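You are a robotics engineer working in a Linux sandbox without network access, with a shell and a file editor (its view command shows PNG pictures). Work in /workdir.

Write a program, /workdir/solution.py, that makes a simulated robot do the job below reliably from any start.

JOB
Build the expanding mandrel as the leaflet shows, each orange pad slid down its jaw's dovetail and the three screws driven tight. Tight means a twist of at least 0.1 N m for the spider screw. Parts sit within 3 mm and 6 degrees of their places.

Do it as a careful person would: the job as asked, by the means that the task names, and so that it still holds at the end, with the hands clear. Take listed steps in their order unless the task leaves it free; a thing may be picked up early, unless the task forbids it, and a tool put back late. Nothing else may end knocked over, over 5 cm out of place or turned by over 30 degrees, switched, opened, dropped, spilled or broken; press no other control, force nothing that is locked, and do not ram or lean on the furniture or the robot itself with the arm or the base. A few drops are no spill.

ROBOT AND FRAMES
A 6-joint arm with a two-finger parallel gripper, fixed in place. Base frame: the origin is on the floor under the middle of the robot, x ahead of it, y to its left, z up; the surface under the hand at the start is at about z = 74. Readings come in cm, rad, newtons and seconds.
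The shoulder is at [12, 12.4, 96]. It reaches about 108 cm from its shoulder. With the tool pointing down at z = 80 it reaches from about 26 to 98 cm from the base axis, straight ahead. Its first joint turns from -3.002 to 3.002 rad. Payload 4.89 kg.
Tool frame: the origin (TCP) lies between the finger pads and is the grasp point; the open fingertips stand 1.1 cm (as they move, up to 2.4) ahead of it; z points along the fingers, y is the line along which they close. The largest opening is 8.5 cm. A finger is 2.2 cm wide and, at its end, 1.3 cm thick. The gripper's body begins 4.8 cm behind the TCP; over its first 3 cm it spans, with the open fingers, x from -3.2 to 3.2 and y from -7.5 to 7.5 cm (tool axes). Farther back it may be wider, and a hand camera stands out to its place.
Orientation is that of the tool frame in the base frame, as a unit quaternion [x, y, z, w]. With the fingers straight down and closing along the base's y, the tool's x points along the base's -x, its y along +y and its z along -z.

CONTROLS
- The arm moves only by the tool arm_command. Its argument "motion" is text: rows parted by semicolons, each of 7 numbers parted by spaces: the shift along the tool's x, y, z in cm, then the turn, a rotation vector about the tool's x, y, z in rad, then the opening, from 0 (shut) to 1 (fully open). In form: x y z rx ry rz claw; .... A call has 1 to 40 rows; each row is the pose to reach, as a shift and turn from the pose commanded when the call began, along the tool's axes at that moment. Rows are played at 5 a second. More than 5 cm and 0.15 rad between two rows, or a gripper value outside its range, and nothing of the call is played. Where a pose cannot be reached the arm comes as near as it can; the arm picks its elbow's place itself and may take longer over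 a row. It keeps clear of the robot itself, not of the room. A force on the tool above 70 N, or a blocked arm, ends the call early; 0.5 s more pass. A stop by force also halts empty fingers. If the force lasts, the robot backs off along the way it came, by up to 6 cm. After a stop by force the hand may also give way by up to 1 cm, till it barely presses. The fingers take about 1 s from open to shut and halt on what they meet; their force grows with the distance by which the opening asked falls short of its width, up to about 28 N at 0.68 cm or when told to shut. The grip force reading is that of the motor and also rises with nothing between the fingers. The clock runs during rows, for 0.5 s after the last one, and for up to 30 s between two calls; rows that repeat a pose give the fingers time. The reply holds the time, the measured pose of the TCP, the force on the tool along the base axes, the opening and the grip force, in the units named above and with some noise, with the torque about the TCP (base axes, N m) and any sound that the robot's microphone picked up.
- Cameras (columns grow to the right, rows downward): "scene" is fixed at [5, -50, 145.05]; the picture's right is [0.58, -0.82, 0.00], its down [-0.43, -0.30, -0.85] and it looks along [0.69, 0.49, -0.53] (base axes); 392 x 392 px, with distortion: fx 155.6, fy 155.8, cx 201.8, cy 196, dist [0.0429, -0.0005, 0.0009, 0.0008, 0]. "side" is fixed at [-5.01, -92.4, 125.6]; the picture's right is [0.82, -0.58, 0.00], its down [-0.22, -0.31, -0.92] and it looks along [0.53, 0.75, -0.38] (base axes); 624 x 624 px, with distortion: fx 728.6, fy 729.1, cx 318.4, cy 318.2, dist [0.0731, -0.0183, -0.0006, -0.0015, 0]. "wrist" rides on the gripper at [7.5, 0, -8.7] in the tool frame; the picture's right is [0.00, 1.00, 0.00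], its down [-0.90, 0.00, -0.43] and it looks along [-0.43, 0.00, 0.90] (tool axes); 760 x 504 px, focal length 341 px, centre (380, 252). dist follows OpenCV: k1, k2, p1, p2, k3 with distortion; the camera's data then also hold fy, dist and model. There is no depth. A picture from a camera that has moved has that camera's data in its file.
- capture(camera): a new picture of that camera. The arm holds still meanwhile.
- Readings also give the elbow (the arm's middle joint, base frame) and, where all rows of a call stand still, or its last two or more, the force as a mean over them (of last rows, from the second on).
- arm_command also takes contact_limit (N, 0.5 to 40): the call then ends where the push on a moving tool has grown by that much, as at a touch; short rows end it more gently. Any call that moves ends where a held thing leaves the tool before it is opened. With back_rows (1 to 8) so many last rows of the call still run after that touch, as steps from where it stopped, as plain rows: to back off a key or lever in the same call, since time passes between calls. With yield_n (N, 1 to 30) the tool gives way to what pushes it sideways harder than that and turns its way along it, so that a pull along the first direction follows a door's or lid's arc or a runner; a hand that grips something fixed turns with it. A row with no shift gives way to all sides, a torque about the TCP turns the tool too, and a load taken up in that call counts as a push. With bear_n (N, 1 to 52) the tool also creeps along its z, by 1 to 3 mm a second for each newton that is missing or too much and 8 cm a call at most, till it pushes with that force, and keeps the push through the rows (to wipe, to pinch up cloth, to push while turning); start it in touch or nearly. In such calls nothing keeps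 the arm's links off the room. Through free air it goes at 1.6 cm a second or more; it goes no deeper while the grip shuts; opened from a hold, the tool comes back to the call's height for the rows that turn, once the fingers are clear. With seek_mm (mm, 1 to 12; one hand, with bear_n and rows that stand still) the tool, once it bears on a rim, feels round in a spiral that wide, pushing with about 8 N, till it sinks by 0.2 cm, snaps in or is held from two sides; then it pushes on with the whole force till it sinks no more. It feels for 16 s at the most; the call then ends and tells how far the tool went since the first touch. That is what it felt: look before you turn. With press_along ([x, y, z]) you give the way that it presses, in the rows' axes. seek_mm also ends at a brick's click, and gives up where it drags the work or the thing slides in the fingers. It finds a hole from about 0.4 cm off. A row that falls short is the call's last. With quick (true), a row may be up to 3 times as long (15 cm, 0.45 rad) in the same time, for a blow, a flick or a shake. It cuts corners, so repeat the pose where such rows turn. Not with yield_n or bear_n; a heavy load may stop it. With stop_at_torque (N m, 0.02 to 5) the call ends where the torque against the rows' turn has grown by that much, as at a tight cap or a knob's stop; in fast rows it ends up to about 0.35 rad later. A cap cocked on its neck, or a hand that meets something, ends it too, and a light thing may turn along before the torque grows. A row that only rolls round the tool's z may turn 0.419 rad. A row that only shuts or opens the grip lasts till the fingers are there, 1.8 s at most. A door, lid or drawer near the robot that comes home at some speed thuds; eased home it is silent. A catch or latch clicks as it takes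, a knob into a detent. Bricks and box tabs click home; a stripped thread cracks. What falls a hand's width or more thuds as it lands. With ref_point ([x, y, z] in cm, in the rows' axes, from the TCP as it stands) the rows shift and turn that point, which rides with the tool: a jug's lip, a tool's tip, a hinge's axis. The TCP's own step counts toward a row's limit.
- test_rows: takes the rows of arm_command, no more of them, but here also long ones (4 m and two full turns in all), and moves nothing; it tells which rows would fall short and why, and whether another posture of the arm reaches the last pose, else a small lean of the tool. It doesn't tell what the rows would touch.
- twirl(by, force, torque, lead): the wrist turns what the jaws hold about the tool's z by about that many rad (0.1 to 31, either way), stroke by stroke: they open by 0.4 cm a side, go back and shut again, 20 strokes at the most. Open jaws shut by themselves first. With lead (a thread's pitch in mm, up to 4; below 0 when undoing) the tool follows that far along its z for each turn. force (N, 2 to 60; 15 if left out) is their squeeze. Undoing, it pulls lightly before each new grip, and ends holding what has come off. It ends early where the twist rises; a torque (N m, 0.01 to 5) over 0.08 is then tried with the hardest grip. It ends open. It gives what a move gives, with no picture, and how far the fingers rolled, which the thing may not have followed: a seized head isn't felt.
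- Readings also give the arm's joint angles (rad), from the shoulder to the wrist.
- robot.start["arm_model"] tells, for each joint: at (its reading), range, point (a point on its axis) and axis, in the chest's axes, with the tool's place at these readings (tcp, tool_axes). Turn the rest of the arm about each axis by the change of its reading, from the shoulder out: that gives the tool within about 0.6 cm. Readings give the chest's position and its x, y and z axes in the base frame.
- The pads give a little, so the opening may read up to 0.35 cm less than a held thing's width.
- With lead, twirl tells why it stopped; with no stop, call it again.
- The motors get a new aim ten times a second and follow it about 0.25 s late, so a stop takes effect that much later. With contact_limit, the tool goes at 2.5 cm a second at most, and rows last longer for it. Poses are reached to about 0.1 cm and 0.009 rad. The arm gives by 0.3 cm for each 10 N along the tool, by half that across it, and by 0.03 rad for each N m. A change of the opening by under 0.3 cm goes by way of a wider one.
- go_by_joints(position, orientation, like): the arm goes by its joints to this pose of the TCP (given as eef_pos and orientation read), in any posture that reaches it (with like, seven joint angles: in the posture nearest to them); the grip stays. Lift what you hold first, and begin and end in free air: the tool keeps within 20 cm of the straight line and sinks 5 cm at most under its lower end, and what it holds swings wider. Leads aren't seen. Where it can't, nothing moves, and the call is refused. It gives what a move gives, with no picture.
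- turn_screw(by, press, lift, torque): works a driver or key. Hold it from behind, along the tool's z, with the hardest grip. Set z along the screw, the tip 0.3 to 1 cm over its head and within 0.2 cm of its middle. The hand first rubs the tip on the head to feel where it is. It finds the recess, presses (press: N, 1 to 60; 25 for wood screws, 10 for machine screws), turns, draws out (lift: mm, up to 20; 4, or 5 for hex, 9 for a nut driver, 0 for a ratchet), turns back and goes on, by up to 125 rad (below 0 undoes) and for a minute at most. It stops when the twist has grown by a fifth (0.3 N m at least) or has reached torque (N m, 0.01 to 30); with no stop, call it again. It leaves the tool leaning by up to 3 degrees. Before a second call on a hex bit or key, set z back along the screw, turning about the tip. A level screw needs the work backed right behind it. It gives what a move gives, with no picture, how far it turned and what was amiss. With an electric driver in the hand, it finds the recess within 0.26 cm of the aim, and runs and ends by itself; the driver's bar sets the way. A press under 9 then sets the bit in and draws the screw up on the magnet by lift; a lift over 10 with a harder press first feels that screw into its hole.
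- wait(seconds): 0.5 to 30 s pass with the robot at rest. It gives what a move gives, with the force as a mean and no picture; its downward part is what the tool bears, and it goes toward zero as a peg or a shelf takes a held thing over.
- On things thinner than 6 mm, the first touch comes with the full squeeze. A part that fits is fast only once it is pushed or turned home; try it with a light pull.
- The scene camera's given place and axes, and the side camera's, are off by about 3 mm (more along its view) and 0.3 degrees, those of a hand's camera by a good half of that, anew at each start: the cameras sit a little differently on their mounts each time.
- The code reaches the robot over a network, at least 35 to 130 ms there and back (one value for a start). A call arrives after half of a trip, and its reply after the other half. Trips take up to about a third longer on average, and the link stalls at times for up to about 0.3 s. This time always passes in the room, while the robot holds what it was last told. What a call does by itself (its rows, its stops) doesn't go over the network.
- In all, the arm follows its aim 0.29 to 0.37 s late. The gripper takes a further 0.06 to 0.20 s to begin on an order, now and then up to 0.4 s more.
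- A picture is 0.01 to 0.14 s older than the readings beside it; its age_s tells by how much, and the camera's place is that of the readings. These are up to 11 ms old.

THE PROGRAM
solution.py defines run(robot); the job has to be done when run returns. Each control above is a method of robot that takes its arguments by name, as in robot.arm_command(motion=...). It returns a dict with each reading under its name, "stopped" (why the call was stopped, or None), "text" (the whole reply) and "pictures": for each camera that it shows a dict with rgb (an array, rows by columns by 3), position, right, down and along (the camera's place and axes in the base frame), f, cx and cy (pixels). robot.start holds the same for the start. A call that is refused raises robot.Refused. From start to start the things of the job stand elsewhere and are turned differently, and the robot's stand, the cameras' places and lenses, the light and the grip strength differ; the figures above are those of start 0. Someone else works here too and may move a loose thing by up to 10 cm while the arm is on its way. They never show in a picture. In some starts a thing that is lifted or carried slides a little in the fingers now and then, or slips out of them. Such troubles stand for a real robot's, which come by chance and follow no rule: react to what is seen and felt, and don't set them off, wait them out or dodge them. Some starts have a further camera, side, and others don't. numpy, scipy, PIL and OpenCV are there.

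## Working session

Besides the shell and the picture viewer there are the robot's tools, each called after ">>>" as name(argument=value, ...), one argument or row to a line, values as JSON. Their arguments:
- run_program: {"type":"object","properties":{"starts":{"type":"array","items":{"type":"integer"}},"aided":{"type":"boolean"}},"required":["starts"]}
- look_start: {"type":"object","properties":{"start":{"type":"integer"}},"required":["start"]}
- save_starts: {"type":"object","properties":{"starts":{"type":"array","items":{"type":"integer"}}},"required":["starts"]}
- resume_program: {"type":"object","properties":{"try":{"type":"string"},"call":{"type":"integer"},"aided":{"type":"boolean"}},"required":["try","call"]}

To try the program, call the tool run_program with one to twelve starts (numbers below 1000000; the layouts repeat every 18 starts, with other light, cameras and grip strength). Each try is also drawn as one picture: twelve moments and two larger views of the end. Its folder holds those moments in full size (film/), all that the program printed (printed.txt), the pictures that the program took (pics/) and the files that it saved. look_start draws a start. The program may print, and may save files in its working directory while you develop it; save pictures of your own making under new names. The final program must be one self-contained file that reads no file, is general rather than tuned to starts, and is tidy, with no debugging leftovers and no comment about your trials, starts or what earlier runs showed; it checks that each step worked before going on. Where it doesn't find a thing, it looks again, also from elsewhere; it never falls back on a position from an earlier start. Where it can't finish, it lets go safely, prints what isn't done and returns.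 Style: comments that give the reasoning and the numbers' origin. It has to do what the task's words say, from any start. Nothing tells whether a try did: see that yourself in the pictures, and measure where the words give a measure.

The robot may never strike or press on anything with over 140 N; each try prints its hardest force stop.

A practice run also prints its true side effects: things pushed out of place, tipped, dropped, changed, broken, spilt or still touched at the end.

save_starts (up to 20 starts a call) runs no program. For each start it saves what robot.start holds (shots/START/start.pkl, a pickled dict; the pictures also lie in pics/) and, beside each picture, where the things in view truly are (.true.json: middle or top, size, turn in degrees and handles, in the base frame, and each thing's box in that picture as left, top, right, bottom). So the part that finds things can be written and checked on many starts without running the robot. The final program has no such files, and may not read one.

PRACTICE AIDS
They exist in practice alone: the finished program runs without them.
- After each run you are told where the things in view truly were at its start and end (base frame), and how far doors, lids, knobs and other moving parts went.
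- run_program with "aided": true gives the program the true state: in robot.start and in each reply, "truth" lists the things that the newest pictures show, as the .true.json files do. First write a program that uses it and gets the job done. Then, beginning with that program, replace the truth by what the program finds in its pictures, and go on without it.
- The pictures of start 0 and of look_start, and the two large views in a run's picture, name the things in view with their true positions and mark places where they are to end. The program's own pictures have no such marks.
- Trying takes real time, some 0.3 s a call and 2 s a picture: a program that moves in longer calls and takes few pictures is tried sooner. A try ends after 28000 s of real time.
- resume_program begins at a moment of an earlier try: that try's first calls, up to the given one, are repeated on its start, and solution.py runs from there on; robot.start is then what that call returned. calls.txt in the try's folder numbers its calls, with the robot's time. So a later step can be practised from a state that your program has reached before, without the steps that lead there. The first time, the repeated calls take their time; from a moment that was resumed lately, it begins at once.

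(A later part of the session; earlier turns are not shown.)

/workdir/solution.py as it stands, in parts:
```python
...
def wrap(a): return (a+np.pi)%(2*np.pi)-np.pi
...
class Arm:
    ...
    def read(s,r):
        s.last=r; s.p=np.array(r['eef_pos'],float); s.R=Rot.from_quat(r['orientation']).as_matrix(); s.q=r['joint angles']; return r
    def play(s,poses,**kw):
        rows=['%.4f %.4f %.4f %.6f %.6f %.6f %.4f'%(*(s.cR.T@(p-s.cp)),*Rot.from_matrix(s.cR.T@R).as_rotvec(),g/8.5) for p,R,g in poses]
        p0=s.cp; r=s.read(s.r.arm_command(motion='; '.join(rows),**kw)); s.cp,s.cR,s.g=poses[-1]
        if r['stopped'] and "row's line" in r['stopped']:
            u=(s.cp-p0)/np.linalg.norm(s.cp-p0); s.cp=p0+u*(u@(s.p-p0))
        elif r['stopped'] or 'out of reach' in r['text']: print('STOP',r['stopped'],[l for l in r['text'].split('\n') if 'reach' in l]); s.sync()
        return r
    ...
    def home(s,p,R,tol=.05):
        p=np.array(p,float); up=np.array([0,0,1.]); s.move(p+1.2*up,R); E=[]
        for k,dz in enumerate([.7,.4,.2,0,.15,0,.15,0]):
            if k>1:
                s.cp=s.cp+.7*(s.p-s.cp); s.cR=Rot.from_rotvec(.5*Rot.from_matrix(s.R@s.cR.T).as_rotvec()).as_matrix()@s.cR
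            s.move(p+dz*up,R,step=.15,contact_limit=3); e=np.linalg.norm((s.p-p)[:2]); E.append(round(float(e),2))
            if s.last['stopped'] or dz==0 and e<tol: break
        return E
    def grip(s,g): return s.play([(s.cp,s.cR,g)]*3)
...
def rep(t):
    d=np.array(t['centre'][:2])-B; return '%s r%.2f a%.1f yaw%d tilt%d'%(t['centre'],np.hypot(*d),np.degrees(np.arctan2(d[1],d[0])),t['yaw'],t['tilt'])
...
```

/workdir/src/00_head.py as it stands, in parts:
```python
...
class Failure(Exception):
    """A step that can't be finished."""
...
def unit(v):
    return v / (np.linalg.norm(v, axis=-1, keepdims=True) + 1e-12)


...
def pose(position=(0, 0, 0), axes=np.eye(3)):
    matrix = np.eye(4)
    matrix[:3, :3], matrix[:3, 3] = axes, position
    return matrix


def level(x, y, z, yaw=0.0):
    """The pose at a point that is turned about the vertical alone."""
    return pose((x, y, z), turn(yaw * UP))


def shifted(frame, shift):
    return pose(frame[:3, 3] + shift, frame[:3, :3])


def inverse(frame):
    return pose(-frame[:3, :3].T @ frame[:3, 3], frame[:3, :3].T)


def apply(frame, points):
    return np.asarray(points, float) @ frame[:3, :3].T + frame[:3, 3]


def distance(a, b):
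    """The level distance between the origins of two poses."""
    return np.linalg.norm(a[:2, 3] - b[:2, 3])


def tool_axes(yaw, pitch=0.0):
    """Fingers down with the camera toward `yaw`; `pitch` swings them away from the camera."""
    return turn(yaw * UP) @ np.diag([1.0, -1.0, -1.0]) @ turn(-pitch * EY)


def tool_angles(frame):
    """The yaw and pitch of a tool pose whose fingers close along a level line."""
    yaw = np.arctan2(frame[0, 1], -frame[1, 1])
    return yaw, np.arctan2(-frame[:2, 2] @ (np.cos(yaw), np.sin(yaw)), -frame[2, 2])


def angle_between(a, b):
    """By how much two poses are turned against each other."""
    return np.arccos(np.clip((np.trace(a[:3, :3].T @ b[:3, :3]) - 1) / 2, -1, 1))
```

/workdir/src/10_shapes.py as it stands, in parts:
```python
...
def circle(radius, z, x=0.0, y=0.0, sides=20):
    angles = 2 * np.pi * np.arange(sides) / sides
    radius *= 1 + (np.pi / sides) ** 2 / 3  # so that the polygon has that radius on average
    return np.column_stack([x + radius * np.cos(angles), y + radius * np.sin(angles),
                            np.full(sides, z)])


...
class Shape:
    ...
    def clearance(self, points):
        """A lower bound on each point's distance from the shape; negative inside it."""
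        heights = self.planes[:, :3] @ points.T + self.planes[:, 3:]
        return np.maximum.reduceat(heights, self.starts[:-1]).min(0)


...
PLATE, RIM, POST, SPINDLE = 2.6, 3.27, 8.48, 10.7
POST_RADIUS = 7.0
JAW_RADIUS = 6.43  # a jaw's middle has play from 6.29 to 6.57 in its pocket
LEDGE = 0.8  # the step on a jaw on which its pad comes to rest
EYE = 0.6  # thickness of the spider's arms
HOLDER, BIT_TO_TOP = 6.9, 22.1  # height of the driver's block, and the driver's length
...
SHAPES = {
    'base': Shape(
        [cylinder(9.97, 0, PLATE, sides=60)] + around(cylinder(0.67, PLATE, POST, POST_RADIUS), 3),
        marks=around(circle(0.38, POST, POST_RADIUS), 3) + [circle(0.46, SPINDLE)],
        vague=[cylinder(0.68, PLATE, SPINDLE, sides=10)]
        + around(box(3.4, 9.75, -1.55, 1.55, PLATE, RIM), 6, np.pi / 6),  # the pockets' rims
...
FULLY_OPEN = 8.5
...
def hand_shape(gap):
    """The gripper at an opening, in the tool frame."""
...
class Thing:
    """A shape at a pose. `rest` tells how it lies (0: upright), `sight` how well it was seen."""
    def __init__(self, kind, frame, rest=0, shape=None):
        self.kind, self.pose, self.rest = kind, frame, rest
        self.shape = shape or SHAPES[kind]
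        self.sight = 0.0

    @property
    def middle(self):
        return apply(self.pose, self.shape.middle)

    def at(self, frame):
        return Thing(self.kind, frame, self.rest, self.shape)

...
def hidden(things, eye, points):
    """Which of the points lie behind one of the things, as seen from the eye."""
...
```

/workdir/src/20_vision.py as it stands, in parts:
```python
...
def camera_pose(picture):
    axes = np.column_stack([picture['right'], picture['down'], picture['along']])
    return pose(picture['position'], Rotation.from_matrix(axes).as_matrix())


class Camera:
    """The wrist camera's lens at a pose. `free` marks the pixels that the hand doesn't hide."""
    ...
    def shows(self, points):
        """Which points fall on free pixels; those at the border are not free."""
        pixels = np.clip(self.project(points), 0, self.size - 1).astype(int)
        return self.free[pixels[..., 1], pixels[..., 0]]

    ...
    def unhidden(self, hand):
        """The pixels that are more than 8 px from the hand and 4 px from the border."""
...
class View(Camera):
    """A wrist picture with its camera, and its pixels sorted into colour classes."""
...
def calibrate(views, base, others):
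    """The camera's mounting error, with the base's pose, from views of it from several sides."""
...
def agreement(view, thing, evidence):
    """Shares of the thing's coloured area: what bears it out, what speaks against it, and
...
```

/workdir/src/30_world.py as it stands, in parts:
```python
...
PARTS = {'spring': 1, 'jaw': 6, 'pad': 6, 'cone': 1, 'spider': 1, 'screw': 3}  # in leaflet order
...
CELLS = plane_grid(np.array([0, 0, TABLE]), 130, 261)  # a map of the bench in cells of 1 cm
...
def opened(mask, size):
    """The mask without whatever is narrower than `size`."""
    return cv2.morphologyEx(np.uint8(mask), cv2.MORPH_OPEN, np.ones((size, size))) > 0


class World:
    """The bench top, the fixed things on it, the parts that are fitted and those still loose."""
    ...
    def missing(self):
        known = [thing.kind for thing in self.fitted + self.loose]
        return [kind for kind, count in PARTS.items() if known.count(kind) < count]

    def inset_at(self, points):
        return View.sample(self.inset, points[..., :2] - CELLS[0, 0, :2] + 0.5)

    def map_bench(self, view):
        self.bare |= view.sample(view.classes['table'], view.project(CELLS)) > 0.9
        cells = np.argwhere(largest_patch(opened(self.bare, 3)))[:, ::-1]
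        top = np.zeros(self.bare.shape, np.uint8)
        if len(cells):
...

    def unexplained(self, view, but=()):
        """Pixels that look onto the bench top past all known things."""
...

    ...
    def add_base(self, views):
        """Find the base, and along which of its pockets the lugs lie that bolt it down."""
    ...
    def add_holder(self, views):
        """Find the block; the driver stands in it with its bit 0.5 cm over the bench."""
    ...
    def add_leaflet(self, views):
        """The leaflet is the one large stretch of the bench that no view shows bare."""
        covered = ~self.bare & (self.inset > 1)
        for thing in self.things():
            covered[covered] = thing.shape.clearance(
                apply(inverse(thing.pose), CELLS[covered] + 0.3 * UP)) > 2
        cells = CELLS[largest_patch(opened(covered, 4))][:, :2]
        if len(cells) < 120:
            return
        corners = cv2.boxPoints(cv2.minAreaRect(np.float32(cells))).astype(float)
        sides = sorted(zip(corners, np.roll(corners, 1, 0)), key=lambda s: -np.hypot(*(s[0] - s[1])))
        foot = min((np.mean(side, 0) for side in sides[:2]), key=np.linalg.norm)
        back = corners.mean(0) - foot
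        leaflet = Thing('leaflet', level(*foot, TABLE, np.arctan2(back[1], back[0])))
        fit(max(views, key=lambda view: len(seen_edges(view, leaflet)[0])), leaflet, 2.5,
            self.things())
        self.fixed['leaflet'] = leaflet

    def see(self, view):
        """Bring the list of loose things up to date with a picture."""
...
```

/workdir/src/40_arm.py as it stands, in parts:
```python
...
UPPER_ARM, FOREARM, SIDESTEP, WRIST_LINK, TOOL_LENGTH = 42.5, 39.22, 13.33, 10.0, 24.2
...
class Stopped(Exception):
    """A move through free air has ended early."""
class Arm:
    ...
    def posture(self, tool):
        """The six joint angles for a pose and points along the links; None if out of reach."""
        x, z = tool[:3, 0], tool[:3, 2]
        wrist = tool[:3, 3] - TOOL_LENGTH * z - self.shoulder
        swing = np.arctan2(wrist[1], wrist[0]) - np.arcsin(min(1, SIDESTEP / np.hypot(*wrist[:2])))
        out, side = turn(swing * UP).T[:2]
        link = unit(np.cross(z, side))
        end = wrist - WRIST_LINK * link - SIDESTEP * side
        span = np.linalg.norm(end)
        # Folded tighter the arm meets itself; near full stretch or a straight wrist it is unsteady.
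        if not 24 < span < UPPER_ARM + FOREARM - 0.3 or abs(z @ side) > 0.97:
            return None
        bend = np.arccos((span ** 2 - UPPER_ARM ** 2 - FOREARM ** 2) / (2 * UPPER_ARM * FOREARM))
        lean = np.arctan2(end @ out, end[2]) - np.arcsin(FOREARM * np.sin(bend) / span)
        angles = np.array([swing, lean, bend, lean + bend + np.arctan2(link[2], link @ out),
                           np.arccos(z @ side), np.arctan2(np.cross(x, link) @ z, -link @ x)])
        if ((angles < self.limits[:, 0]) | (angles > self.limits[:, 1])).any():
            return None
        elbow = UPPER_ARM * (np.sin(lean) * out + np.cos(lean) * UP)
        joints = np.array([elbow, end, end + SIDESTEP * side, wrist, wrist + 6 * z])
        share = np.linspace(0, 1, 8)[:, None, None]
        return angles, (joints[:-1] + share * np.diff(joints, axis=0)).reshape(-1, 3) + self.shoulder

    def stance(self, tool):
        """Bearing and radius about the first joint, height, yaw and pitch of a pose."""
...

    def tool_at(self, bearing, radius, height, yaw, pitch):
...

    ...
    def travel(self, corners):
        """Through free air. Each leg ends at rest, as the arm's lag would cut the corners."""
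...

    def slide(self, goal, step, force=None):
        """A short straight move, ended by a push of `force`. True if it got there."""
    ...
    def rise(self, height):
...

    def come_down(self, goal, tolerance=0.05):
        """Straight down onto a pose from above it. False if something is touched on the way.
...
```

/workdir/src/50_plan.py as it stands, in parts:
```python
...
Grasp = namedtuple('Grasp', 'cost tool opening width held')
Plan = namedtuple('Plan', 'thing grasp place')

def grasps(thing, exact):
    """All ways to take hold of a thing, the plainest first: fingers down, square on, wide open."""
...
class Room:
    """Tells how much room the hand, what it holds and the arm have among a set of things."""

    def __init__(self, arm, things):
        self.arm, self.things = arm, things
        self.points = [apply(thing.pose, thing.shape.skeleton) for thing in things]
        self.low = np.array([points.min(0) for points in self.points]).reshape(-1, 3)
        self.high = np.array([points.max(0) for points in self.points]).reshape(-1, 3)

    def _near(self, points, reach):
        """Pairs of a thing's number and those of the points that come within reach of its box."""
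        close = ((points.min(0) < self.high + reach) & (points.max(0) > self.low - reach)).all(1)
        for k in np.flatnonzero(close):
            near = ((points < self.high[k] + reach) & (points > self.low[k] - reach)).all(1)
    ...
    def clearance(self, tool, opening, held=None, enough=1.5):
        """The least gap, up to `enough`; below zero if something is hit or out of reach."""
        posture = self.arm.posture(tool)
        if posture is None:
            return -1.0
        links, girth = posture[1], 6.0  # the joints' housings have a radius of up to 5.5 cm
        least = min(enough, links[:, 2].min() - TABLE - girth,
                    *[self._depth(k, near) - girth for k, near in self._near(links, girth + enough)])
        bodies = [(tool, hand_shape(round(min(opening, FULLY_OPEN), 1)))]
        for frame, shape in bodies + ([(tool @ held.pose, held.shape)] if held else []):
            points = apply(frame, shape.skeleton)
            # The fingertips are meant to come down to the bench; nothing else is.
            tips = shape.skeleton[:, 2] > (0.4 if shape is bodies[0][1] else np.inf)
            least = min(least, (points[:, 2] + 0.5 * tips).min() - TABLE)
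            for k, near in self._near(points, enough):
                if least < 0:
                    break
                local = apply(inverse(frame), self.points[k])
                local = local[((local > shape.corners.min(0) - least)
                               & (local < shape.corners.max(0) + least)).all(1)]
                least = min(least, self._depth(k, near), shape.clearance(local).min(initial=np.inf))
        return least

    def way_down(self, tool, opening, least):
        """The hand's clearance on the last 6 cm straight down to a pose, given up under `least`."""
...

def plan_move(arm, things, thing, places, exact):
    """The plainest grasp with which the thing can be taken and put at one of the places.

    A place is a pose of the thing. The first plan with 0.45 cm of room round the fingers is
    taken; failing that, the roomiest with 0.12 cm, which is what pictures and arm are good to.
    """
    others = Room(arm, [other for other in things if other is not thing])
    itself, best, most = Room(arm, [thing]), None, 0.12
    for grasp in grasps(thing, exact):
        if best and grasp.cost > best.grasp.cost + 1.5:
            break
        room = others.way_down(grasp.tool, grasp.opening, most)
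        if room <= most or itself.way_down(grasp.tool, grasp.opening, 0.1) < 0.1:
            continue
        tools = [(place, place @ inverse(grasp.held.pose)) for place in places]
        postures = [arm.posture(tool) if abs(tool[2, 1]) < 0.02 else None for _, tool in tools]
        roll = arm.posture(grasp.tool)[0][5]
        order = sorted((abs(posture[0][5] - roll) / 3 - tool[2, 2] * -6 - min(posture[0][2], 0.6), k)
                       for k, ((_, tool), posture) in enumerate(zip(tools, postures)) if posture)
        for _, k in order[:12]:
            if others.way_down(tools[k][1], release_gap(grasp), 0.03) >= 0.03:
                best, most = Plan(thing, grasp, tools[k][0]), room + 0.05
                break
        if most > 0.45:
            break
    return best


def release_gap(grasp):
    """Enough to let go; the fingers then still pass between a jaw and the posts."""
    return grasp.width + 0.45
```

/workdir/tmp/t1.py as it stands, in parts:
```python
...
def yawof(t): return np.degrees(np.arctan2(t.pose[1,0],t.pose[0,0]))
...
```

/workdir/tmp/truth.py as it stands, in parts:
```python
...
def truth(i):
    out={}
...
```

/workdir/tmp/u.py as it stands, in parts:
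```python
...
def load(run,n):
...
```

```bash
cd /workdir; python3 - <<'E'
s=open('src/50_plan.py').read()
s=s.replace('''    """Tells how much room the hand, what it holds and the arm have among a set of things."""

    def __init__(self, arm, things):
        self.arm, self.things = arm, things
''','''    """Tells how much room the hand, what it holds and the arm have among things and a floor."""

    def __init__(self, arm, things, floor=TABLE):
        self.arm, self.things, self.floor = arm, things, floor
''')
s=s.replace("least = min(least, (points[:, 2] + 0.5 * tips).min() - TABLE)","least = min(least, (points[:, 2] + 0.5 * tips).min() - self.floor)")
s=s.replace("Plan = namedtuple('Plan', 'thing grasp place')","Plan = namedtuple('Plan', 'thing grasp places')")
a=s.index("def plan_move"); b=s.index("def release_gap")
s=s[:a]+'''def plan_move(arm, things, thing, choices, exact):
    """The plainest grasp with which a thing can be taken to one place out of each choice.

    A place is a pose of the thing. The first plan with 0.45 cm of room round the fingers is
    taken; failing that, the roomiest with 0.12 cm, which is what pictures and arm are good to.
    """
    others = Room(arm, [other for other in things if other is not thing])
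    itself, best, most = Room(arm, [thing]), None, 0.12
    for grasp in grasps(thing, exact):
        if most > 0.45 or best and grasp.cost > best.grasp.cost + 1.5:
            break
        room = others.way_down(grasp.tool, grasp.opening, most)
        if room > most and itself.way_down(grasp.tool, grasp.opening, 0.1) >= 0.1:
            places = [best_place(others, grasp, places) for places in choices]
            if all(place is not None for place in places):
                best, most = Plan(thing, grasp, places), room + 0.05
    return best


def best_place(room, grasp, places):
    """Of the places with room for the hand, that with least tilt, stretch and roll of the wrist."""
    options, roll = [], room.arm.posture(grasp.tool)[0][5]
    for place in places:
        tool = place @ inverse(grasp.held.pose)
        posture = room.arm.posture(tool) if abs(tool[2, 1]) < 0.02 else None
        if posture is not None:
            bend, new_roll = posture[0][[2, 5]]
            options.append((6 * tool[2, 2] - 3 * min(bend, 0.6) + abs(new_roll - roll) / 3
                            + 5 * max(abs(new_roll) - 2.7, 0), place, tool))
    options.sort(key=lambda option: option[0])
    return next((place for _, place, tool in options[:12]
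                 if room.way_down(tool, release_gap(grasp), 0.03) >= 0.03), None)


'''+s[b:]
open('src/50_plan.py','w').write(s)
E
cat > src/60_job.py <<'E'
# ---------------------------------------------------------------------------------------------
# The job
# ---------------------------------------------------------------------------------------------

# For each kind: how far over its seat it first meets anything, and how far over its seat it may
# be let go. Spring and cone slide down the spindle by themselves once they are well onto it.
SEATING = {'spring': (SPINDLE - PLATE, 4.0), 'jaw': (RIM - PLATE, 0.25), 'pad': (3.4, 0.25),
           'cone': (6.3, 3.0), 'spider': (SPINDLE - POST, 0.3), 'screw': (0.8, 0.5),
           'driver': (HOLDER - 0.5, 0.6)}
# Shifts in a part's own x and y by which it feels for an opening; the fits have 0.1 cm of play.
NUDGES = ((0, 0), (0.12, 0), (-0.12, 0), (0, 0.1), (0, -0.1), (0.24, 0), (-0.24, 0), (0, 0.2), (0, -0.2))
PUSH = 8.0  # overcomes the friction of a sliding fit; from 10 N on a part tips in the fingers
PAD_OFFSET = 2.55  # from a jaw's middle to its pad's, with the groove clear of the rail's top
SCREW_SET, BIT_HOME = POST - 0.18, POST + EYE + 0.02  # a started screw's tip; the bit in a tight one
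TALLEST_PART = 4.3


def spins(frame, count):
    return [frame @ level(0, 0, 0, 2 * np.pi * k / count) for k in range(count)]


class Job:
    def __init__(self, robot):
        self.robot, self.arm, self.world = robot, Arm(robot), World()
        self.lens = robot.start['pictures']['wrist']
        self.mount = inverse(self.arm.tool) @ camera_pose(self.lens)
        self.mount_error = np.zeros(6)
        self.held = None  # the Grasp of what is in the hand
        self.tight = []

    # ---- Moving and looking -----------------------------------------------------------------

    def airspace(self):
        """Paths stay over the height of a part, as one may have been moved out of sight."""
        return Room(self.arm, self.world.things(), TABLE + TALLEST_PART)

    def go(self, goal):
        """Travel to a pose. False, with no move, if there is no free path."""
        corners = self.airspace().route(self.arm.aim, goal, self.arm.gap, self.held and self.held.held)
        if corners is not None:
            self.arm.travel(corners)
        return corners is not None

    def hover(self, tool):
        return self.airspace().hover(tool, self.arm.gap, self.held and self.held.held)

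    def withdraw(self):
        """Straight up, till the hand is clear of everything."""
        if self.airspace().clearance(self.arm.aim, self.arm.gap, self.held and self.held.held) < 1:
            if not self.arm.rise(self.hover(self.arm.aim)[2, 3] - self.arm.aim[2, 3]):
                raise Stopped(self.arm.reply['stopped'] or 'out of reach')

    def free_pixels(self, gap):
        hand = Thing('hand', pose(), shape=hand_shape(round(min(gap, FULLY_OPEN), 1)))
        return Camera(self.lens, self.mount).unhidden(hand)

    def picture(self):
        picture = self.robot.capture(camera='wrist')['pictures']['wrist']
        return View(picture, self.free_pixels(self.arm.gap), self.mount_error)

    def look(self, points, reach, shun, but=()):
        """A picture of the points from about `reach` cm, and from another side than those shunned.

        The side that it takes is added to `shun`.
        """
        self.withdraw()
        room, things, free = self.airspace(), self.world.things(but), self.free_pixels(FULLY_OPEN)
        facing, options = tool_angles(self.arm.aim)[0], []
        for veer, pitch, farther in product(np.arange(-5, 7) * np.pi / 6, (0, 0.35, 0.7), (1, 1.3, 1.7)):
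            camera = pose(axes=tool_axes(facing + veer, pitch)) @ self.mount
            ray = camera[:3, :3] @ unit(np.array([0, -0.12, 1]))  # a little over the fingers
            camera[:3, 3] = points.mean(0) - farther * reach * ray
            tool = camera @ inverse(self.mount)
            if self.arm.posture(tool) is not None:
                seen = Camera(self.lens, camera, free).shows(points)
                seen[seen] = ~hidden(things, camera[:3, 3], points[seen])
                cost = 0.15 * abs(veer) + pitch + 1.5 * farther - 4 * seen.mean()
                cost += 2 * sum(abs(wrap(facing + veer - yaw)) < 1.3 for yaw in shun)
                options.append((cost, tool))
        for _, tool in sorted(options, key=lambda option: option[0]):
            if min(room.clearance(tool, gap) for gap in (0, self.arm.gap, FULLY_OPEN)) > 1.2 \
                    and self.go(tool):
                if self.arm.opening < FULLY_OPEN:
                    self.arm.grip(FULLY_OPEN)
                shun.append(tool_angles(tool)[0])
                return self.picture()
        return None

    def look_at(self, thing, shun, farther=1.0):
        points = apply(thing.pose, thing.shape.skeleton)
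        upper = points[points[:, 2] > thing.middle[2] - 0.5]
        reach = farther * max(21, 2.8 * thing.shape.radius)  # 21 cm: 16 px to the cm
        return self.look(upper[::len(upper) // 60 + 1], reach, shun, [thing])

    # ---- Finding things ---------------------------------------------------------------------

    def scan(self, radius):
        """Pictures from high up, to both sides as far as the bench goes."""
        height, views = TABLE + 44, []  # well over the driver and the leaflet
        start, out, _, yaw, _ = self.arm.stance(self.arm.aim)
        self.arm.travel([self.arm.tool_at(start, out, height, yaw, 0)])
        for side in (1, -1):
            for bearing in start + side * 0.45 * np.arange(side < 0, 8):
                line = [self.arm.tool_at(bearing, r, TABLE, 0, 0)[:3, 3] for r in range(40, 90, 5)]
                if bearing != start and self.world.inset_at(np.array(line)).max() < 3:
                    break
                for pitch in (-0.1, 0.35)[::1 - len(views) % 4]:
                    self.arm.travel([self.arm.tool_at(bearing, radius, height, bearing + np.pi, pitch)])
                    views.append(self.picture())
                    self.world.map_bench(views[-1])
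        return views

    def find_fixtures(self):
        """Find base, driver and leaflet, and calibrate the camera on the base."""
        world, views = self.world, []
        for radius in (55, 66):
            views += self.scan(radius)
            if world.add_base(views) and world.add_holder(views):
                break
        else:
            raise Failure('the base or the driver is not to be seen')
        world.add_leaflet(views)
        # From opposite sides an error of the mount shifts the base opposite ways.
        base, shun = world.fixed['base'], []
        close = [self.look_at(base, shun, farther) for farther in (1.1, 0.85, 1.1, 0.85)]
        close = [view for view in close if view is not None]
        self.mount_error = calibrate(views + close, base, [world.fixed['driver']])
        for view in close:
            world.see(view)

    def search_bench(self, kinds, focus):
        """Look at the stretches not yet seen well, nearest the focus first, till none is missing."""
        world = self.world
        within = np.linalg.norm(CELLS[..., :2] - self.arm.shoulder[:2], axis=2) < 108
        nearness = np.exp(-np.linalg.norm(CELLS[..., :2] - focus[:2], axis=2) / 25)
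        for sight in (7.5, 11):  # px to the cm; a screw's head is 1.1 cm wide
            shun = []
            for _ in range(25):
                if not set(kinds) & set(world.missing()):
                    return
                unseen = within & (world.inset > 1) & (world.sight < sight) & (world.room_left() > 0.8)
                worth = cv2.GaussianBlur(np.float32(opened(unseen, 2)), (0, 0), 7) * nearness * unseen
                if worth.max() < 1e-3:
                    break
                spot = CELLS.reshape(-1, 3)[worth.argmax()]
                away = np.linalg.norm(CELLS - spot, axis=2)
                points = CELLS[unseen & (away < 140 / sight)] + UP
                view = self.look(points[::len(points) // 150 + 1], 0.72 * self.lens['f'] / sight, shun)
                world.sight[away < 3], shun = np.maximum(world.sight[away < 3], sight), []
                if view is not None:
                    world.see(view)

    def examine(self, thing):
        """Measure a loose thing from close by. False if it isn't there."""
        shun = []
        for farther in (1.0, 1.2, 1.0):
            view, thing.sight = self.look_at(thing, shun, farther), 0.0
            if view is not None:
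                self.world.see(view)
            if thing not in self.world.loose or thing.sight > 0:
                break
        else:
            self.world.loose.remove(thing)
        if thing not in self.world.loose:
            self.world.doubt(thing.middle, 15)  # a thing may be moved by 10 cm
        return thing in self.world.loose

    def choose(self, kind):
        """The most promising loose part of a kind, after a search if none is known."""
        world, focus = self.world, self.arm.aim[:3, 3]
        for _ in range(2):
            if not any(thing.kind == kind for thing in world.loose):
                self.search_bench([kind], focus)
            known = [thing for thing in world.loose if thing.kind == kind]
            if known:
                return min(known, key=lambda thing: (thing.tries, -thing.sight))
            world.doubt(focus, 200)
        raise Failure(f'a {kind} is not to be found')

    # ---- Taking and putting -----------------------------------------------------------------

    def is_in_place(self, thing):
        """A last look from over the thing: someone may have moved it meanwhile."""
        view, now = self.picture(), thing.at(thing.pose)
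        evidence = self.world.evidence(view, thing.kind, self.world.unexplained(view, [thing]))
        support = fit(view, now, 0.5, self.world.things([thing]))
        return agreement(view, thing, evidence)[1] < 0.3 and (
            support < 0.5 or distance(now.pose, thing.pose) < 0.25)

    def take(self, plan):
        """Grip a thing. False, with the hand empty and clear, if that fails."""
        arm, grasp = self.arm, plan.grasp
        arm.grip(grasp.opening)
        if not self.go(self.hover(grasp.tool)) or not self.is_in_place(plan.thing):
            return False
        arm.come_down(grasp.tool, 0.1)
        # The fingers centre the thing between them; along them it stays where it was.
        short = (inverse(arm.tool) @ grasp.tool)[:3, 3] * (1, 0, 1)
        if np.linalg.norm(short) > 0.3 or abs(arm.grip(0) - grasp.width) > 0.35:
            arm.grip(grasp.opening)
            self.withdraw()
            return False
        self.held = grasp._replace(width=arm.gap, held=grasp.held.at(shifted(grasp.held.pose, short)))
        self.world.remove(plan.thing)
        return True

    def carry(self, place):
        """Bring what is held over a place, and return the tool's pose for that place."""
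        goal = place @ inverse(self.held.held.pose)
        self.withdraw()
        arrived = self.go(self.hover(goal))
        if self.arm.gap < self.held.width - 0.4:
            raise Stopped('the fingers are empty')
        return goal if arrived else None

    def release(self, place):
        """Let go of what is held, now at that place, and lift the hand clear of it."""
        thing = self.held.held.at(place)
        self.arm.rise(0.05)  # takes the push off
        self.arm.grip(release_gap(self.held))
        self.held, thing.rest = None, 0
        self.world.add(thing)
        self.withdraw()
        return thing

    def insert(self, place):
        """Lower what is held into its place by feel. True if it has gone home."""
        arm, (entry, slack) = self.arm, SEATING[self.held.held.kind]
        goal = self.carry(place)
        if goal is None:
            return False
        arm.come_down(shifted(goal, (entry + 0.3) * UP))
        for nudge in NUDGES:
            aim = shifted(goal, place[:3, :2] @ nudge)
            if any(nudge):
                arm.rise(0.3)
                arm.slide(shifted(aim, (arm.aim[2, 3] - aim[2, 3]) * UP), 0.15, TOUCH)
            entered = arm.slide(shifted(aim, max(entry - 1.2, -0.4) * UP), 0.1, TOUCH)
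            if entered and entry > 1:
                arm.slide(shifted(aim, -0.4 * UP), 0.15, PUSH)
            if arm.gap < self.held.width - 0.4:
                raise Stopped('the fingers are empty')
            if arm.tool[2, 3] - goal[2, 3] < slack:
                return True
        return False

    def spots(self, kind, near):
        """Upright poses at a few free spots on the bench that the arm reaches with ease."""
        world = self.world
        radius = np.linalg.norm(CELLS[..., :2] - self.arm.shoulder[:2], axis=2)
        room = np.minimum(world.room_left(), world.inset) - SHAPES[kind].radius
        cost = np.linalg.norm(CELLS - near, axis=2) + 10 * np.maximum(6 - room, 0)
        cost[~world.bare | (room < 1.5) | (radius < 45) | (radius > 80)] = np.inf
        places = []
        while len(places) < 36 and np.isfinite(cost.min()):
            spot = CELLS.reshape(-1, 3)[cost.argmin()]
            cost[np.linalg.norm(CELLS - spot, axis=2) < 10] = np.inf
            places += spins(pose(spot), 12)
        return places

    def set_down(self, place=None):
        """Stand what is held on the bench, at the given place or a free one."""
        grasp = self.held._replace(tool=self.arm.aim)
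        if place is None:
            place = best_place(Room(self.arm, self.world.things()), grasp,
                               self.spots(grasp.held.kind, self.arm.aim[:3, 3]))
        goal = None if place is None else self.carry(place)
        if goal is None:
            raise Failure(f'there is nowhere to put the {grasp.held.kind} down')
        if self.arm.slide(shifted(goal, 1.5 * UP), 0.3, TOUCH):
            self.arm.slide(shifted(goal, -0.6 * UP), 0.1, TOUCH)
        return self.release(place)

    # ---- The leaflet's steps ----------------------------------------------------------------

    def places(self, kind):
        """The poses that are still open to a part of this kind."""
        base = self.world.fixed['base'].pose
        places = {
            'spring': spins(base @ level(0, 0, PLATE), 12),
            'jaw': [frame @ level(JAW_RADIUS, 0, PLATE) for frame in spins(base @ level(0, 0, 0, np.pi / 6), 6)],
            'pad': [jaw.pose @ level(PAD_OFFSET, 0, LEDGE) for jaw in self.world.fitted if jaw.kind == 'jaw'],
            'cone': spins(base @ level(0, 0, SPINDLE - SEATING['cone'][0]), 12),
            'spider': spins(base @ level(0, 0, POST), 3),
            'screw': [place for frame in spins(base, 3)
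                      for place in spins(frame @ level(POST_RADIUS, 0, SCREW_SET), 24)],
        }[kind]
        return [place for place in places if not any(
            thing.kind == kind and distance(thing.pose, place) < 2 for thing in self.world.fitted)]

    def plan_detour(self, thing):
        """For a part that can't go straight to its place: stand it, or what is in its way, elsewhere."""
        arm, things = self.arm, self.world.things()

        def aside(part, among):
            return plan_move(arm, among, part, [self.spots(part.kind, part.middle)], False)

        plan = aside(thing, things)
        for other in sorted(self.world.loose, key=lambda other: distance(other.pose, thing.pose))[1:4]:
            if plan is None and other.kind in PARTS and aside(thing, self.world.things([other])):
                plan = aside(other, things) if self.examine(other) else None
        return plan

    def confirm(self, thing):
        """Check in a picture that a part sits within the task's 3 mm and 6 degrees of its place."""
        shun, others = [], self.world.things([thing])
        for _ in range(3):
            view, seen = self.look_at(thing, shun), thing.at(thing.pose)
            if view is not None and fit(view, seen, 0.5, others) > 0.45:
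                sits = distance(seen.pose, thing.pose) < 0.3 and (
                    not thing.shape.spin or angle_between(seen.pose, thing.pose) < np.radians(6))
                if sits:
                    thing.pose = seen.pose
                    return True
        return False

    def try_part(self, kind):
        """One try at fitting a part of this kind. True if one more is then in its place."""
        world, thing = self.world, self.choose(kind)
        thing.tries += 1
        if not self.examine(thing):
            return False
        # A screw can be righted on its way; any other part is first stood up and measured again.
        plan = None if thing.rest and kind != 'screw' else plan_move(
            self.arm, world.things(), thing, [self.places(kind)], True)
        if plan is None:
            if thing.tries > 1:  # the others have had their turn, and may have left more room
                plan = self.plan_detour(thing)
                if plan is not None and self.take(plan):
                    self.set_down(plan.places[0])
            return False
        if not self.take(plan):
            return False
        if not self.insert(plan.places[0]):
            self.set_down()  # it may have slid in the fingers; a new grip puts that right
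            return False
        thing = self.release(plan.places[0])
        world.loose.remove(thing)
        world.fitted.append(thing)
        if self.confirm(thing):
            return True
        world.fitted.remove(thing)
        world.doubt(thing.middle, 25)
        return False

    def recover(self):
        """After a move has ended early: note a lost part, and get clear."""
        if self.held and self.arm.grip(0) < self.held.width - 0.4:
            self.held = None
            self.world.doubt(self.arm.tool[:3, 3], 30)
        self.withdraw()
        if self.held:
            self.set_down()

    def fit_parts(self):
        for kind, count in PARTS.items():
            for _ in range(8 + 3 * count):
                if sum(thing.kind == kind for thing in self.world.fitted) == count:
                    break
                try:
                    self.try_part(kind)
                except Stopped:
                    self.recover()
            else:
                raise Failure(f'a {kind} would not go into its place')

    def measure_driver(self):
        """The driver's bit is in the middle of the block; its body may lean and be turned a little."""
        holder, driver, shun = self.world.fixed['holder'], self.world.fixed['driver'], []
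        for _ in range(2):
            view = self.look_at(holder, shun, 1.4)
            if view is not None:
                fit(view, holder, 0.6, self.world.things([holder]))
        body = driver.at(shifted(holder.pose, 0.5 * UP))
        view = self.look(apply(body.pose, circle(2, BIT_TO_TOP)), 21, [], [driver])
        if view is None or fit(view, body, 0.8) < 0.4:
            raise Failure('the driver is not in its block')
        driver.pose = pose(holder.pose[:3, 3] + 0.5 * UP, body.pose[:3, :3])
        return driver

    def driver_in_hand(self, start):
        """The driver's pose in the tool frame, by the edges of its body."""
        driver = self.held.held.at(self.arm.tool @ start)
        x, y, z = self.arm.tool[:3, :3].T
        freedom = np.column_stack([np.r_[x, 0, 0, 0], np.r_[y, 0, 0, 0], np.r_[z, 0, 0, 0],
                                   np.r_[0, 0, 0, y]])
        fit(self.picture(), driver, 0.8, freedom=freedom)
        return inverse(self.arm.tool) @ driver.pose

    def drive(self, place, bit_z):
        """Run one screw home. The driver starts when it is pushed on with more than 6 N."""
        arm, goal = self.arm, place @ inverse(self.held.held.pose)
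        for nudge in NUDGES[::2]:
            aim = shifted(goal, place[:3, :2] @ nudge)
            arm.come_down(shifted(aim, 1.5 * UP))
            arm.slide(aim, 0.1, TOUCH)
            for _ in range(3):
                twisted = arm.drive(apply(arm.tool @ self.held.held.pose, np.zeros(3)), 14, 0.2)
                if twisted and arm.tool[2, 3] - goal[2, 3] < 0.3:
                    return True
            arm.rise(goal[2, 3] + 3 - arm.aim[2, 3])
        return False

    def drive_screws(self):
        world = self.world
        screws = [frame @ level(POST_RADIUS, 0, BIT_HOME) for frame in spins(world.fixed['base'].pose, 3)]
        for _ in range(3):
            driver = self.measure_driver()
            drawn = [shifted(driver.pose, 3 * UP)]  # with the 6 cm of any way down: out of the block
            plan = plan_move(self.arm, world.things(), driver,
                             [spins(screw, 12) for screw in screws] + [drawn], True)
            if plan is not None and self.take(plan):
                break
        else:
            raise Failure('the driver could not be taken')
        first = last = self.driver_in_hand(self.held.held.pose)
        for place in plan.places[:3] + [driver.pose]:
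            self.carry(place)
            now = self.driver_in_hand(last)
            print('driver moved', (now @ inverse(first) @ self.held.held.pose - self.held.held.pose)[:3, 3])
            if place is driver.pose:
                if not self.insert(place):
                    raise Failure('the driver would not go back into its block')
                self.release(place)
            elif self.drive(place, 0):
                self.tight.append(place)

    def finish(self):
        """Put down what is still held, and leave the hand open high over the work."""
        if self.held:
            self.set_down()
        self.withdraw()
        bearing, radius, _, yaw, _ = self.arm.stance(self.arm.aim)
        if self.go(self.arm.tool_at(bearing, min(radius, 55), TABLE + 34, yaw, 0)):
            self.arm.grip(FULLY_OPEN)


def run(robot):
    job = Job(robot)
    try:
        job.find_fixtures()
        job.search_bench(PARTS, job.world.fixed['base'].middle)
        job.fit_parts()
        job.drive_screws()
    except (Failure, Stopped, robot.Refused) as trouble:
        print('Stopped:', trouble)
    job.finish()
    fitted = [thing.kind for thing in job.world.fitted]
    left = [f'{count - fitted.count(kind)} {kind}(s) not fitted' for kind, count in PARTS.items()
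            if fitted.count(kind) < count]
    if len(job.tight) < 3:
        left.append(f'{3 - len(job.tight)} screw(s) not tight')
    print('Not done: ' + ', '.join(left) if left else 'The mandrel is built and its screws are tight.')
E
python3 - <<'E'
s=open('/workdir/src/10_shapes.py').read()
s=s.replace("        self.sight = 0.0\n","        self.sight, self.tries = 0.0, 0\n")
open('/workdir/src/10_shapes.py','w').write(s)
s=open('/workdir/src/30_world.py').read()
s=s.replace('''    def inset_at(self, points):''','''    def add(self, thing):
        if thing.kind == 'driver':
            self.fixed['driver'] = thing
        else:
            self.loose.append(thing)

    def remove(self, thing):
        if thing.kind == 'driver':
            del self.fixed['driver']
        else:
            self.loose.remove(thing)

    def doubt(self, point, radius):
        """Count the bench round a point as not yet seen."""
        self.sight[np.linalg.norm(CELLS[..., :2] - point[:2], axis=2) < radius] = 0

    def room_left(self):
        """Each cell's distance from the nearest thing."""
        free = np.ones(self.bare.shape, np.uint8)
        for thing in self.things():
            for corners in thing.shape.solids:
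                cells = np.round(apply(thing.pose, corners)[:, :2] - CELLS[0, 0, :2])
                cv2.fillConvexPoly(free, cv2.convexHull(np.int32(cells)), 0)
        return cv2.distanceTransform(free, cv2.DIST_L2, 3)

    def inset_at(self, points):''')
s=s.replace('''        covered = ~self.bare & (self.inset > 1)
        for thing in self.things():
            covered[covered] = thing.shape.clearance(
                apply(inverse(thing.pose), CELLS[covered] + 0.3 * UP)) > 2
''','''        covered = ~self.bare & (self.inset > 1) & (self.room_left() > 2)
''')
open('/workdir/src/30_world.py','w').write(s)
E
cat > src/dev.py <<'E'


# ======================= DEV HOOKS (not in the final program) =======================
import pickle as _pk, time as _tm, traceback as _tb
np.set_printoptions(suppress=True, precision=2, linewidth=200)
_LOG = open('log.txt', 'w'); _S = {'n': 0, 'depth': 0, 'job': None, 'truth': None}
def _log(*a):
    j = _S['job']; print('%5.0f' % (j.arm.reply['t'] if j else 0), ' ' * _S['depth'], *a, file=_LOG, flush=True)
def _yaw(p): return np.degrees(np.arctan2(p[1, 0], p[0, 0]))
def _fmt(x):
    if isinstance(x, Thing): return '<%s %s y%.1f r%d s%.0f>' % (x.kind, x.pose[:3, 3], _yaw(x.pose), x.rest, x.sight)
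    if isinstance(x, Plan): return 'Plan(%s cost%.1f open%.1f pitch%.1f)' % (x.thing.kind, x.grasp.cost, x.grasp.opening, tool_angles(x.grasp.tool)[1])
    if isinstance(x, np.ndarray) and x.shape == (4, 4): return '%s' % x[:3, 3]
    if isinstance(x, View): return 'pic%d' % x.n
    if isinstance(x, (bool, np.bool_, str, float, int, type(None))): return '%.2f' % x if isinstance(x, float) else str(x)
    return '.'
def _wrap(cls, name, before=True):
    f = getattr(cls, name)
    def g(self, *a, **k):
        if before: _log('>', name, *map(_fmt, a))
        _S['depth'] += 1
        try: r = f(self, *a, **k)
        finally: _S['depth'] -= 1
        _log('<', name, *([] if before else map(_fmt, a)), '=', _fmt(r)); return r
    setattr(cls, name, g)
for _n in ('try_part', 'search_bench', 'plan_detour', 'set_down', 'recover', 'drive'): _wrap(Job, _n)
for _n in ('examine', 'take', 'is_in_place', 'insert', 'confirm', 'measure_driver'): _wrap(Job, _n, False)
def _state(w): return {'fixed': [(k, t.pose.copy()) for k, t in w.fixed.items()], 'fitted': [(t.kind, t.pose.copy()) for t in w.fitted],
                       'loose': [(t.kind, t.pose.copy(), t.rest, t.sight) for t in w.loose], 'bare': np.packbits(w.bare)}
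def _picture(self):
    r = self.robot.capture(camera='wrist'); p = r['pictures']['wrist']; _S['n'] += 1; _S['truth'] = r.get('truth')
    _pk.dump({'picture': dict(p, rgb=cv2.imencode('.png', p['rgb'])[1]), 'truth': r.get('truth'), 'gap': self.arm.gap, 'tool': self.arm.tool, 'error': self.mount_error, 'world': _state(self.world),
              'held': self.held and (self.held.held.kind, self.held.held.pose)}, open('p%03d.pkl' % _S['n'], 'wb'))
    v = View(p, self.free_pixels(self.arm.gap), self.mount_error); v.n = _S['n']; _log('pic', v.n, self.arm.tool[:3, 3], np.array(tool_angles(self.arm.tool))); return v
Job.picture = _picture
_play = Arm.play
def _p(self, poses, **o):
    r = _play(self, poses, **o); rep = self.reply
    extra = [l for l in rep['text'].split('\n') if 'reach' in l or 'sound' in l or 'heard' in l]
    if not r or extra: _log('stop', self.tool[:3, 3], 'goal', poses[-1][:3, 3], rep['contact_force'], 'gap', self.gap, (rep['stopped'] or '')[:(22 if "row's line" in (rep['stopped'] or '') else 150)], extra or '')
    return r
Arm.play = _p
_drive = Arm.drive
def _d(self, *a):
    r = _drive(self, *a); _log('drove', self.tool[:3, 3], self.reply['contact_force'], self.reply['ft_torque'], self.reply['stopped'], [l for l in self.reply['text'].split('\n') if 'sound' in l or 'heard' in l]); return r
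Arm.drive = _d
_see = World.see
def _s(self, view):
    old = {id(t): _fmt(t) for t in self.loose}; t0 = _tm.process_time(); _see(self, view); new = {id(t): _fmt(t) for t in self.loose}
    _log('see %.1fs' % (_tm.process_time() - t0), *['+' + s for k, s in new.items() if k not in old], *['-' + s for k, s in old.items() if k not in new])
World.see = _s
_fit = fit
def fit(view, thing, *a, **k):
    import sys
    p = thing.pose; r = _fit(view, thing, *a, **k); who = sys._getframe(1).f_code.co_name
    if who not in ('search', '<listcomp>'): _log('fit', who, _fmt(thing), 'moved', thing.pose[:3, 3] - p[:3, 3], '%.1fdeg' % np.degrees(angle_between(p, thing.pose)), 'sup %.2f' % r)
    return r
_pm = plan_move
def plan_move(arm, things, thing, choices, exact):
    t0 = _tm.process_time(); r = _pm(arm, things, thing, choices, exact); _log('plan', _fmt(thing), _fmt(r), '%.1fs' % (_tm.process_time() - t0)); return r
_init = Job.__init__
def _i(self, robot): _init(self, robot); _S['job'] = self
Job.__init__ = _i
_run = run
def run(robot):
    try: _run(robot)
    except Exception: _log(_tb.format_exc()); print(_tb.format_exc()[-600:])
    j = _S['job']; _log('end cpu %.0f' % _tm.process_time(), j.mount_error * (1, 1, 1, 1e3, 1e3, 1e3), *map(_fmt, j.world.things())); _LOG.close()
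E
cat > build.sh <<'E'
#!/bin/sh
cd /workdir; cat src/[0-8]*.py > solution.py; [ "$1" = dev ] && cat src/dev.py >> solution.py; python3 -c "import ast;ast.parse(open('solution.py').read())"; wc -l solution.py
E
chmod +x build.sh; ./build.sh dev
cat > tmp/t7.py <<'E'
# kinematic dry run of the planner on stored worlds
exec(open('t1.py').read())
class R: start=pickle.load(open('/workdir/shots/0/start.pkl','rb'))
for N in map(int,sys.argv[1:]):
    j=Job(R); w=j.world; fx,lo,w.bare,w.inset=pickle.load(open(f'world{N}.pkl','rb'))
    w.fixed={k:Thing(k,p) for k,p in fx}; w.loose=[Thing(k,p,r) for k,p,r in lo]; o=[]; t0=time.time()
    def route(plan,place):
        g=plan.grasp; A=j.airspace(); h=A.hover(g.tool,g.opening); home=j.arm.tool_at(j.arm.stance(w.fixed['base'].pose)[0],60,100,3,0)
        r1=A.route(home,h,g.opening); w.remove(plan.thing); A=j.airspace(); r2=A.route(A.hover(g.tool,g.width,g.held),A.hover(place@inverse(g.held.pose),g.width,g.held),g.width,g.held)
        return ('' if r1 else 'NOR1')+('' if r2 else 'NOR2')
    for kind in PARTS:
        for t in [t for t in w.loose if t.kind==kind][:PARTS[kind]]:
            t1=time.time(); p=plan_move(j.arm,w.things(),t,[j.places(kind)],True); tag=''
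            if p is None:
                p=plan_move(j.arm,w.things(),t,[j.spots(kind,t.middle)],False)
                if p is None: o.append(f'{kind}{t.pose[:2,3].round()}r{t.rest}:NONE({time.time()-t1:.0f}s)'); w.loose.remove(t); continue
                tag='via(c%.1f p%.1f)'%(p.grasp.cost,tool_angles(p.grasp.tool)[1])+route(p,p.places[0]); t=Thing(kind,p.places[0]); w.loose.append(t); p=plan_move(j.arm,w.things(),t,[j.places(kind)],True)
                if p is None: o.append(f'{kind}:{tag} NONE2'); w.loose.remove(t); continue
            tag+=route(p,p.places[0]); w.fitted.append(Thing(kind,p.places[0]))
            if tag or p.grasp.cost>0: o.append(f'{kind}:{tag}c{p.grasp.cost:.1f}p{tool_angles(p.grasp.tool)[1]:.1f}/{tool_angles(p.places[0]@inverse(p.grasp.held.pose))[1]:.1f}')
    d=w.fixed['driver']; sc=[f@level(7,0,BIT_HOME) for f in spins(w.fixed['base'].pose,3)]
    p=plan_move(j.arm,w.things(),d,[spins(s,12) for s in sc]+[[shifted(d.pose,3*UP)]],True)
    print(N,'%.0fs'%(time.time()-t0),*o,'driver',p and ('%.1f'%tool_angles(p.grasp.tool)[1],route(p,p.places[0])),flush=True)
E
cd tmp; python3 t7.py 1 4 6 7 9 10 12 13 14 15 17 2
```

```text
1719 solution.py
1 63s spring:c0.8p-0.4/-0.4 jaw:via(c0.5 p0.0)c0.0p0.0/0.0 jaw:c1.0p-0.5/-0.5 pad:via(c1.2 p0.0)c0.0p0.0/0.0 screw:via(c2.4 p-0.9)c0.0p0.0/0.0 screw:NOR1NOR2c0.4p0.2/0.2 driver ('0.0', '')
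4 12s spring:c1.0p0.5/0.5 jaw:c0.4p0.2/0.2 pad:via(c0.5 p0.0)c0.0p0.0/0.0 screw:c0.6p0.0/0.0 driver ('0.0', '')
6 19s spring:c0.8p-0.4/-0.4 pad:via(c1.5 p0.0)c0.0p0.0/0.0 pad:via(c1.0 p0.0)c0.0p0.0/0.0 screw:c1.0p0.2/0.2 driver ('0.3', '')
7 30s spring:c0.8p-0.4/-0.4 jaw:c0.4p0.2/0.2 jaw:c1.0p-0.5/-0.5 jaw:via(c2.4 p0.4)c0.0p0.0/0.0 pad:c0.7p0.0/0.0 pad:via(c0.5 p0.0)c0.0p0.0/0.0 screw:c0.8p-0.1/-0.1 screw:c0.6p0.0/1.4 driver ('0.3', '')
9 14s spring:c1.4p-0.4/-0.4 jaw:c0.4p0.2/0.2 jaw:via(c0.5 p0.0)c0.0p0.0/0.0 jaw:via(c0.9 p0.2)c0.0p0.0/0.0 jaw:via(c0.5 p0.0)c0.0p0.0/0.0 driver ('0.1', '')
10 31s spring:c0.8p-0.4/-0.4 jaw[78. -7.]r2:NONE(1s) pad:via(c0.6 p-0.3)c0.0p0.0/0.0 pad:c0.2p-0.1/-0.1 pad[ 32. -24.]r0:NONE(3s) driver ('0.0', '')
12 31s spring:c0.8p0.4/0.4 pad:c3.0p-0.9/-0.9 screw:c0.2p-0.1/-0.1 driver ('0.0', '')
13 13s spring:c0.8p-0.4/-0.4 jaw:via(c2.0 p0.5)c0.0p0.0/0.0 screw:c0.2p0.1/0.1 driver ('0.1', '')
14 32s spring:c0.8p-0.4/-0.4 jaw:c0.6p0.3/0.3 jaw[48. 94.]r0:NONE(1s) pad:c0.7p0.0/0.0 pad:via(c0.0 p0.0) NONE2 spider:c0.4p-0.2/-0.2 screw:c2.0p-0.7/-0.7 driver ('0.4', '')
15 30s spring:c0.8p-0.4/-0.4 jaw:c2.2p-0.8/-0.8 screw:c1.2p-0.3/-0.3 driver ('0.3', '')
17 35s spring:c0.8p0.4/0.4 jaw:via(c0.5 p0.0)c0.0p0.0/0.0 screw:c0.2p-0.1/-0.1 screw[81. 14.]r0:NONE(22s) driver ('0.2', '')
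2 33s spring:c0.8p-0.4/-0.4 jaw:via(c0.7 p0.1)c0.0p0.0/0.0 jaw:c0.8p-0.4/-0.4 pad:c0.7p0.0/0.0 pad:via(c0.5 p0.0)c0.0p0.0/0.0 pad:via(c0.0 p0.0) NONE2 screw:c0.2p-0.1/-0.1 driver ('0.2', '')
```

```bash
cd /workdir; python3 - <<'E'
s=open('src/40_arm.py').read()
s=s.replace('''        if not 24 < span < UPPER_ARM + FOREARM - 0.3 or abs(z @ side) > 0.97:
''','''        if not 17 < span < UPPER_ARM + FOREARM - 0.3 or abs(z @ side) > 0.97 \\
                or min(wrist @ out, (wrist + TOOL_LENGTH * z) @ out) < 24:
''')
open('src/40_arm.py','w').write(s)
E
cat > tmp/t8.py <<'E'
exec(open('t1.py').read())
class R: start=pickle.load(open('/workdir/shots/0/start.pkl','rb'))
j=Job(R); w=j.world; fx,lo,w.bare,w.inset=pickle.load(open(f'world14.pkl','rb'))
w.fixed={k:Thing(k,p) for k,p in fx}; w.loose=[Thing(k,p,r) for k,p,r in lo]
t=min(w.loose,key=lambda t:np.linalg.norm(t.pose[:2,3]-(48,94))); H=w.fixed['holder'].pose
print(t.pose[:3,3],yawof(t),'holder',H[:3,3],yawof(w.fixed['holder']),'rel',apply(inverse(H),t.pose[:3,3]),'leaflet',apply(inverse(H),w.fixed['leaflet'].pose[:3,3]),j.arm.stance(t.pose)[:2])
for g in grasps(t,False):
    if j.arm.posture(g.tool) is not None and g.opening>g.width+1:
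        c={o.kind:round(Room(j.arm,[o]).clearance(g.tool,g.opening),1) for o in w.things() if distance(o.pose,t.pose)<40}
        if abs(apply(inverse(g.tool),t.middle)[0])<9: print(np.degrees(tool_angles(g.tool)).round(),g.width,{k:float(v) for k,v in c.items() if v<.5})
E
cd tmp; python3 t8.py | awk 'NR==1||NR%3==0' | head -24; python3 - <<'E'
from truth import *
print([t for t in truth(14) if 'jaw' in t['name'] and t['centre'][1]>90])
E
```

```text
[48.474 93.906 74.   ] -97.71003100527932 holder [50.476 84.713 74.   ] 90.02119216677522 rel [9.194 1.999 0.   ] leaflet [18.577 19.479  0.   ] [  1.146 103.069]
[-98.  29.] 2.4 {'driver': -4.8}
[ 82. -34.] 2.4 {'holder': -0.8, 'driver': -4.6}
[-98.  40.] 2.4 {'holder': -0.8, 'driver': -3.8}
[ 82. -29.] 2.4 {'driver': -4.7}
[-98.  29.] 2.4 {'holder': -0.8, 'driver': -4.7}
[ 82. -46.] 2.4 {'holder': -1.6, 'driver': -2.8}
[ 82. -34.] 2.4 {'holder': -0.0, 'driver': -4.5}
[ 82. -34.] 2.4 {'holder': -0.6, 'driver': -4.6}
[-98.  34.] 2.4 {'holder': -1.2, 'driver': -4.6}
[ 82. -52.] 2.4 {'holder': -2.3, 'driver': -2.6}
[ 82. -40.] 2.4 {'holder': -0.7, 'driver': -3.4}
[ 82. -40.] 2.4 {'holder': -1.0, 'driver': -4.3}
[-98.  40.] 2.4 {'holder': -1.9, 'driver': -4.3}
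[ 68. -29.] 2.4 {'holder': -0.5, 'driver': -2.5}
[ 82. -46.] 2.4 {'holder': -1.4, 'driver': -2.2}
[ 82. -46.] 2.4 {'base': 0.3, 'holder': -1.3, 'driver': -3.1}
[-98.  46.] 2.4 {'base': 0.3, 'holder': -2.1, 'driver': -3.1}
[-112.   34.] 2.4 {'holder': 0.0, 'driver': -1.8}
[ 97. -34.] 2.4 {'holder': -0.8, 'driver': -6.5}
[ 82. -52.] 2.4 {'holder': -1.3, 'driver': -1.7}
[-98.  52.] 2.4 {'holder': -2.0, 'driver': -1.7}
[-98.  52.] 2.4 {'base': 0.3, 'base lugs': 0.3, 'holder': -2.7, 'holder lugs': 0.3, 'driver': -2.5, 'leaflet': 0.3, 'jaw': 0.3, 'strip': 0.3, 'screw': 0.3, 'cone': 0.3}
[ 97. -40.] 2.4 {'holder': -0.4, 'driver': -4.7}
[{'name': 'mandrel jaw', 'centre': [48.7, 94.0, 76.1], 'size': [5.2, 2.4, 4.2], 'yaw': -98.0, 'tilt': 0, 'foot_top_z': [74.0, 78.2], 'box': [262, 193, 271, 204]}]
```

```bash
cd /workdir
python3 - <<'E'
s=open('src/60_job.py').read()
s=s.replace("'spring': spins(base @ level(0, 0, PLATE), 12),","'spring': spins(base @ level(0, 0, PLATE + SPRING_DROP), 12),")
s=s.replace("SEATING = {'spring': (SPINDLE - PLATE, 4.0),","SPRING_DROP = 0.8  # lower than this, the gripper's palm would meet the spindle\nSEATING = {'spring': (SPINDLE - PLATE - SPRING_DROP, 3.0),")
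s=s.replace("""        thing = self.release(plan.places[0])
        world.loose.remove(thing)""","""        thing = self.release(shifted(plan.places[0], -SPRING_DROP * (kind == 'spring') * UP))
        world.loose.remove(thing)""")
open('src/60_job.py','w').write(s)
E
./build.sh dev
```

```text
1721 solution.py
```

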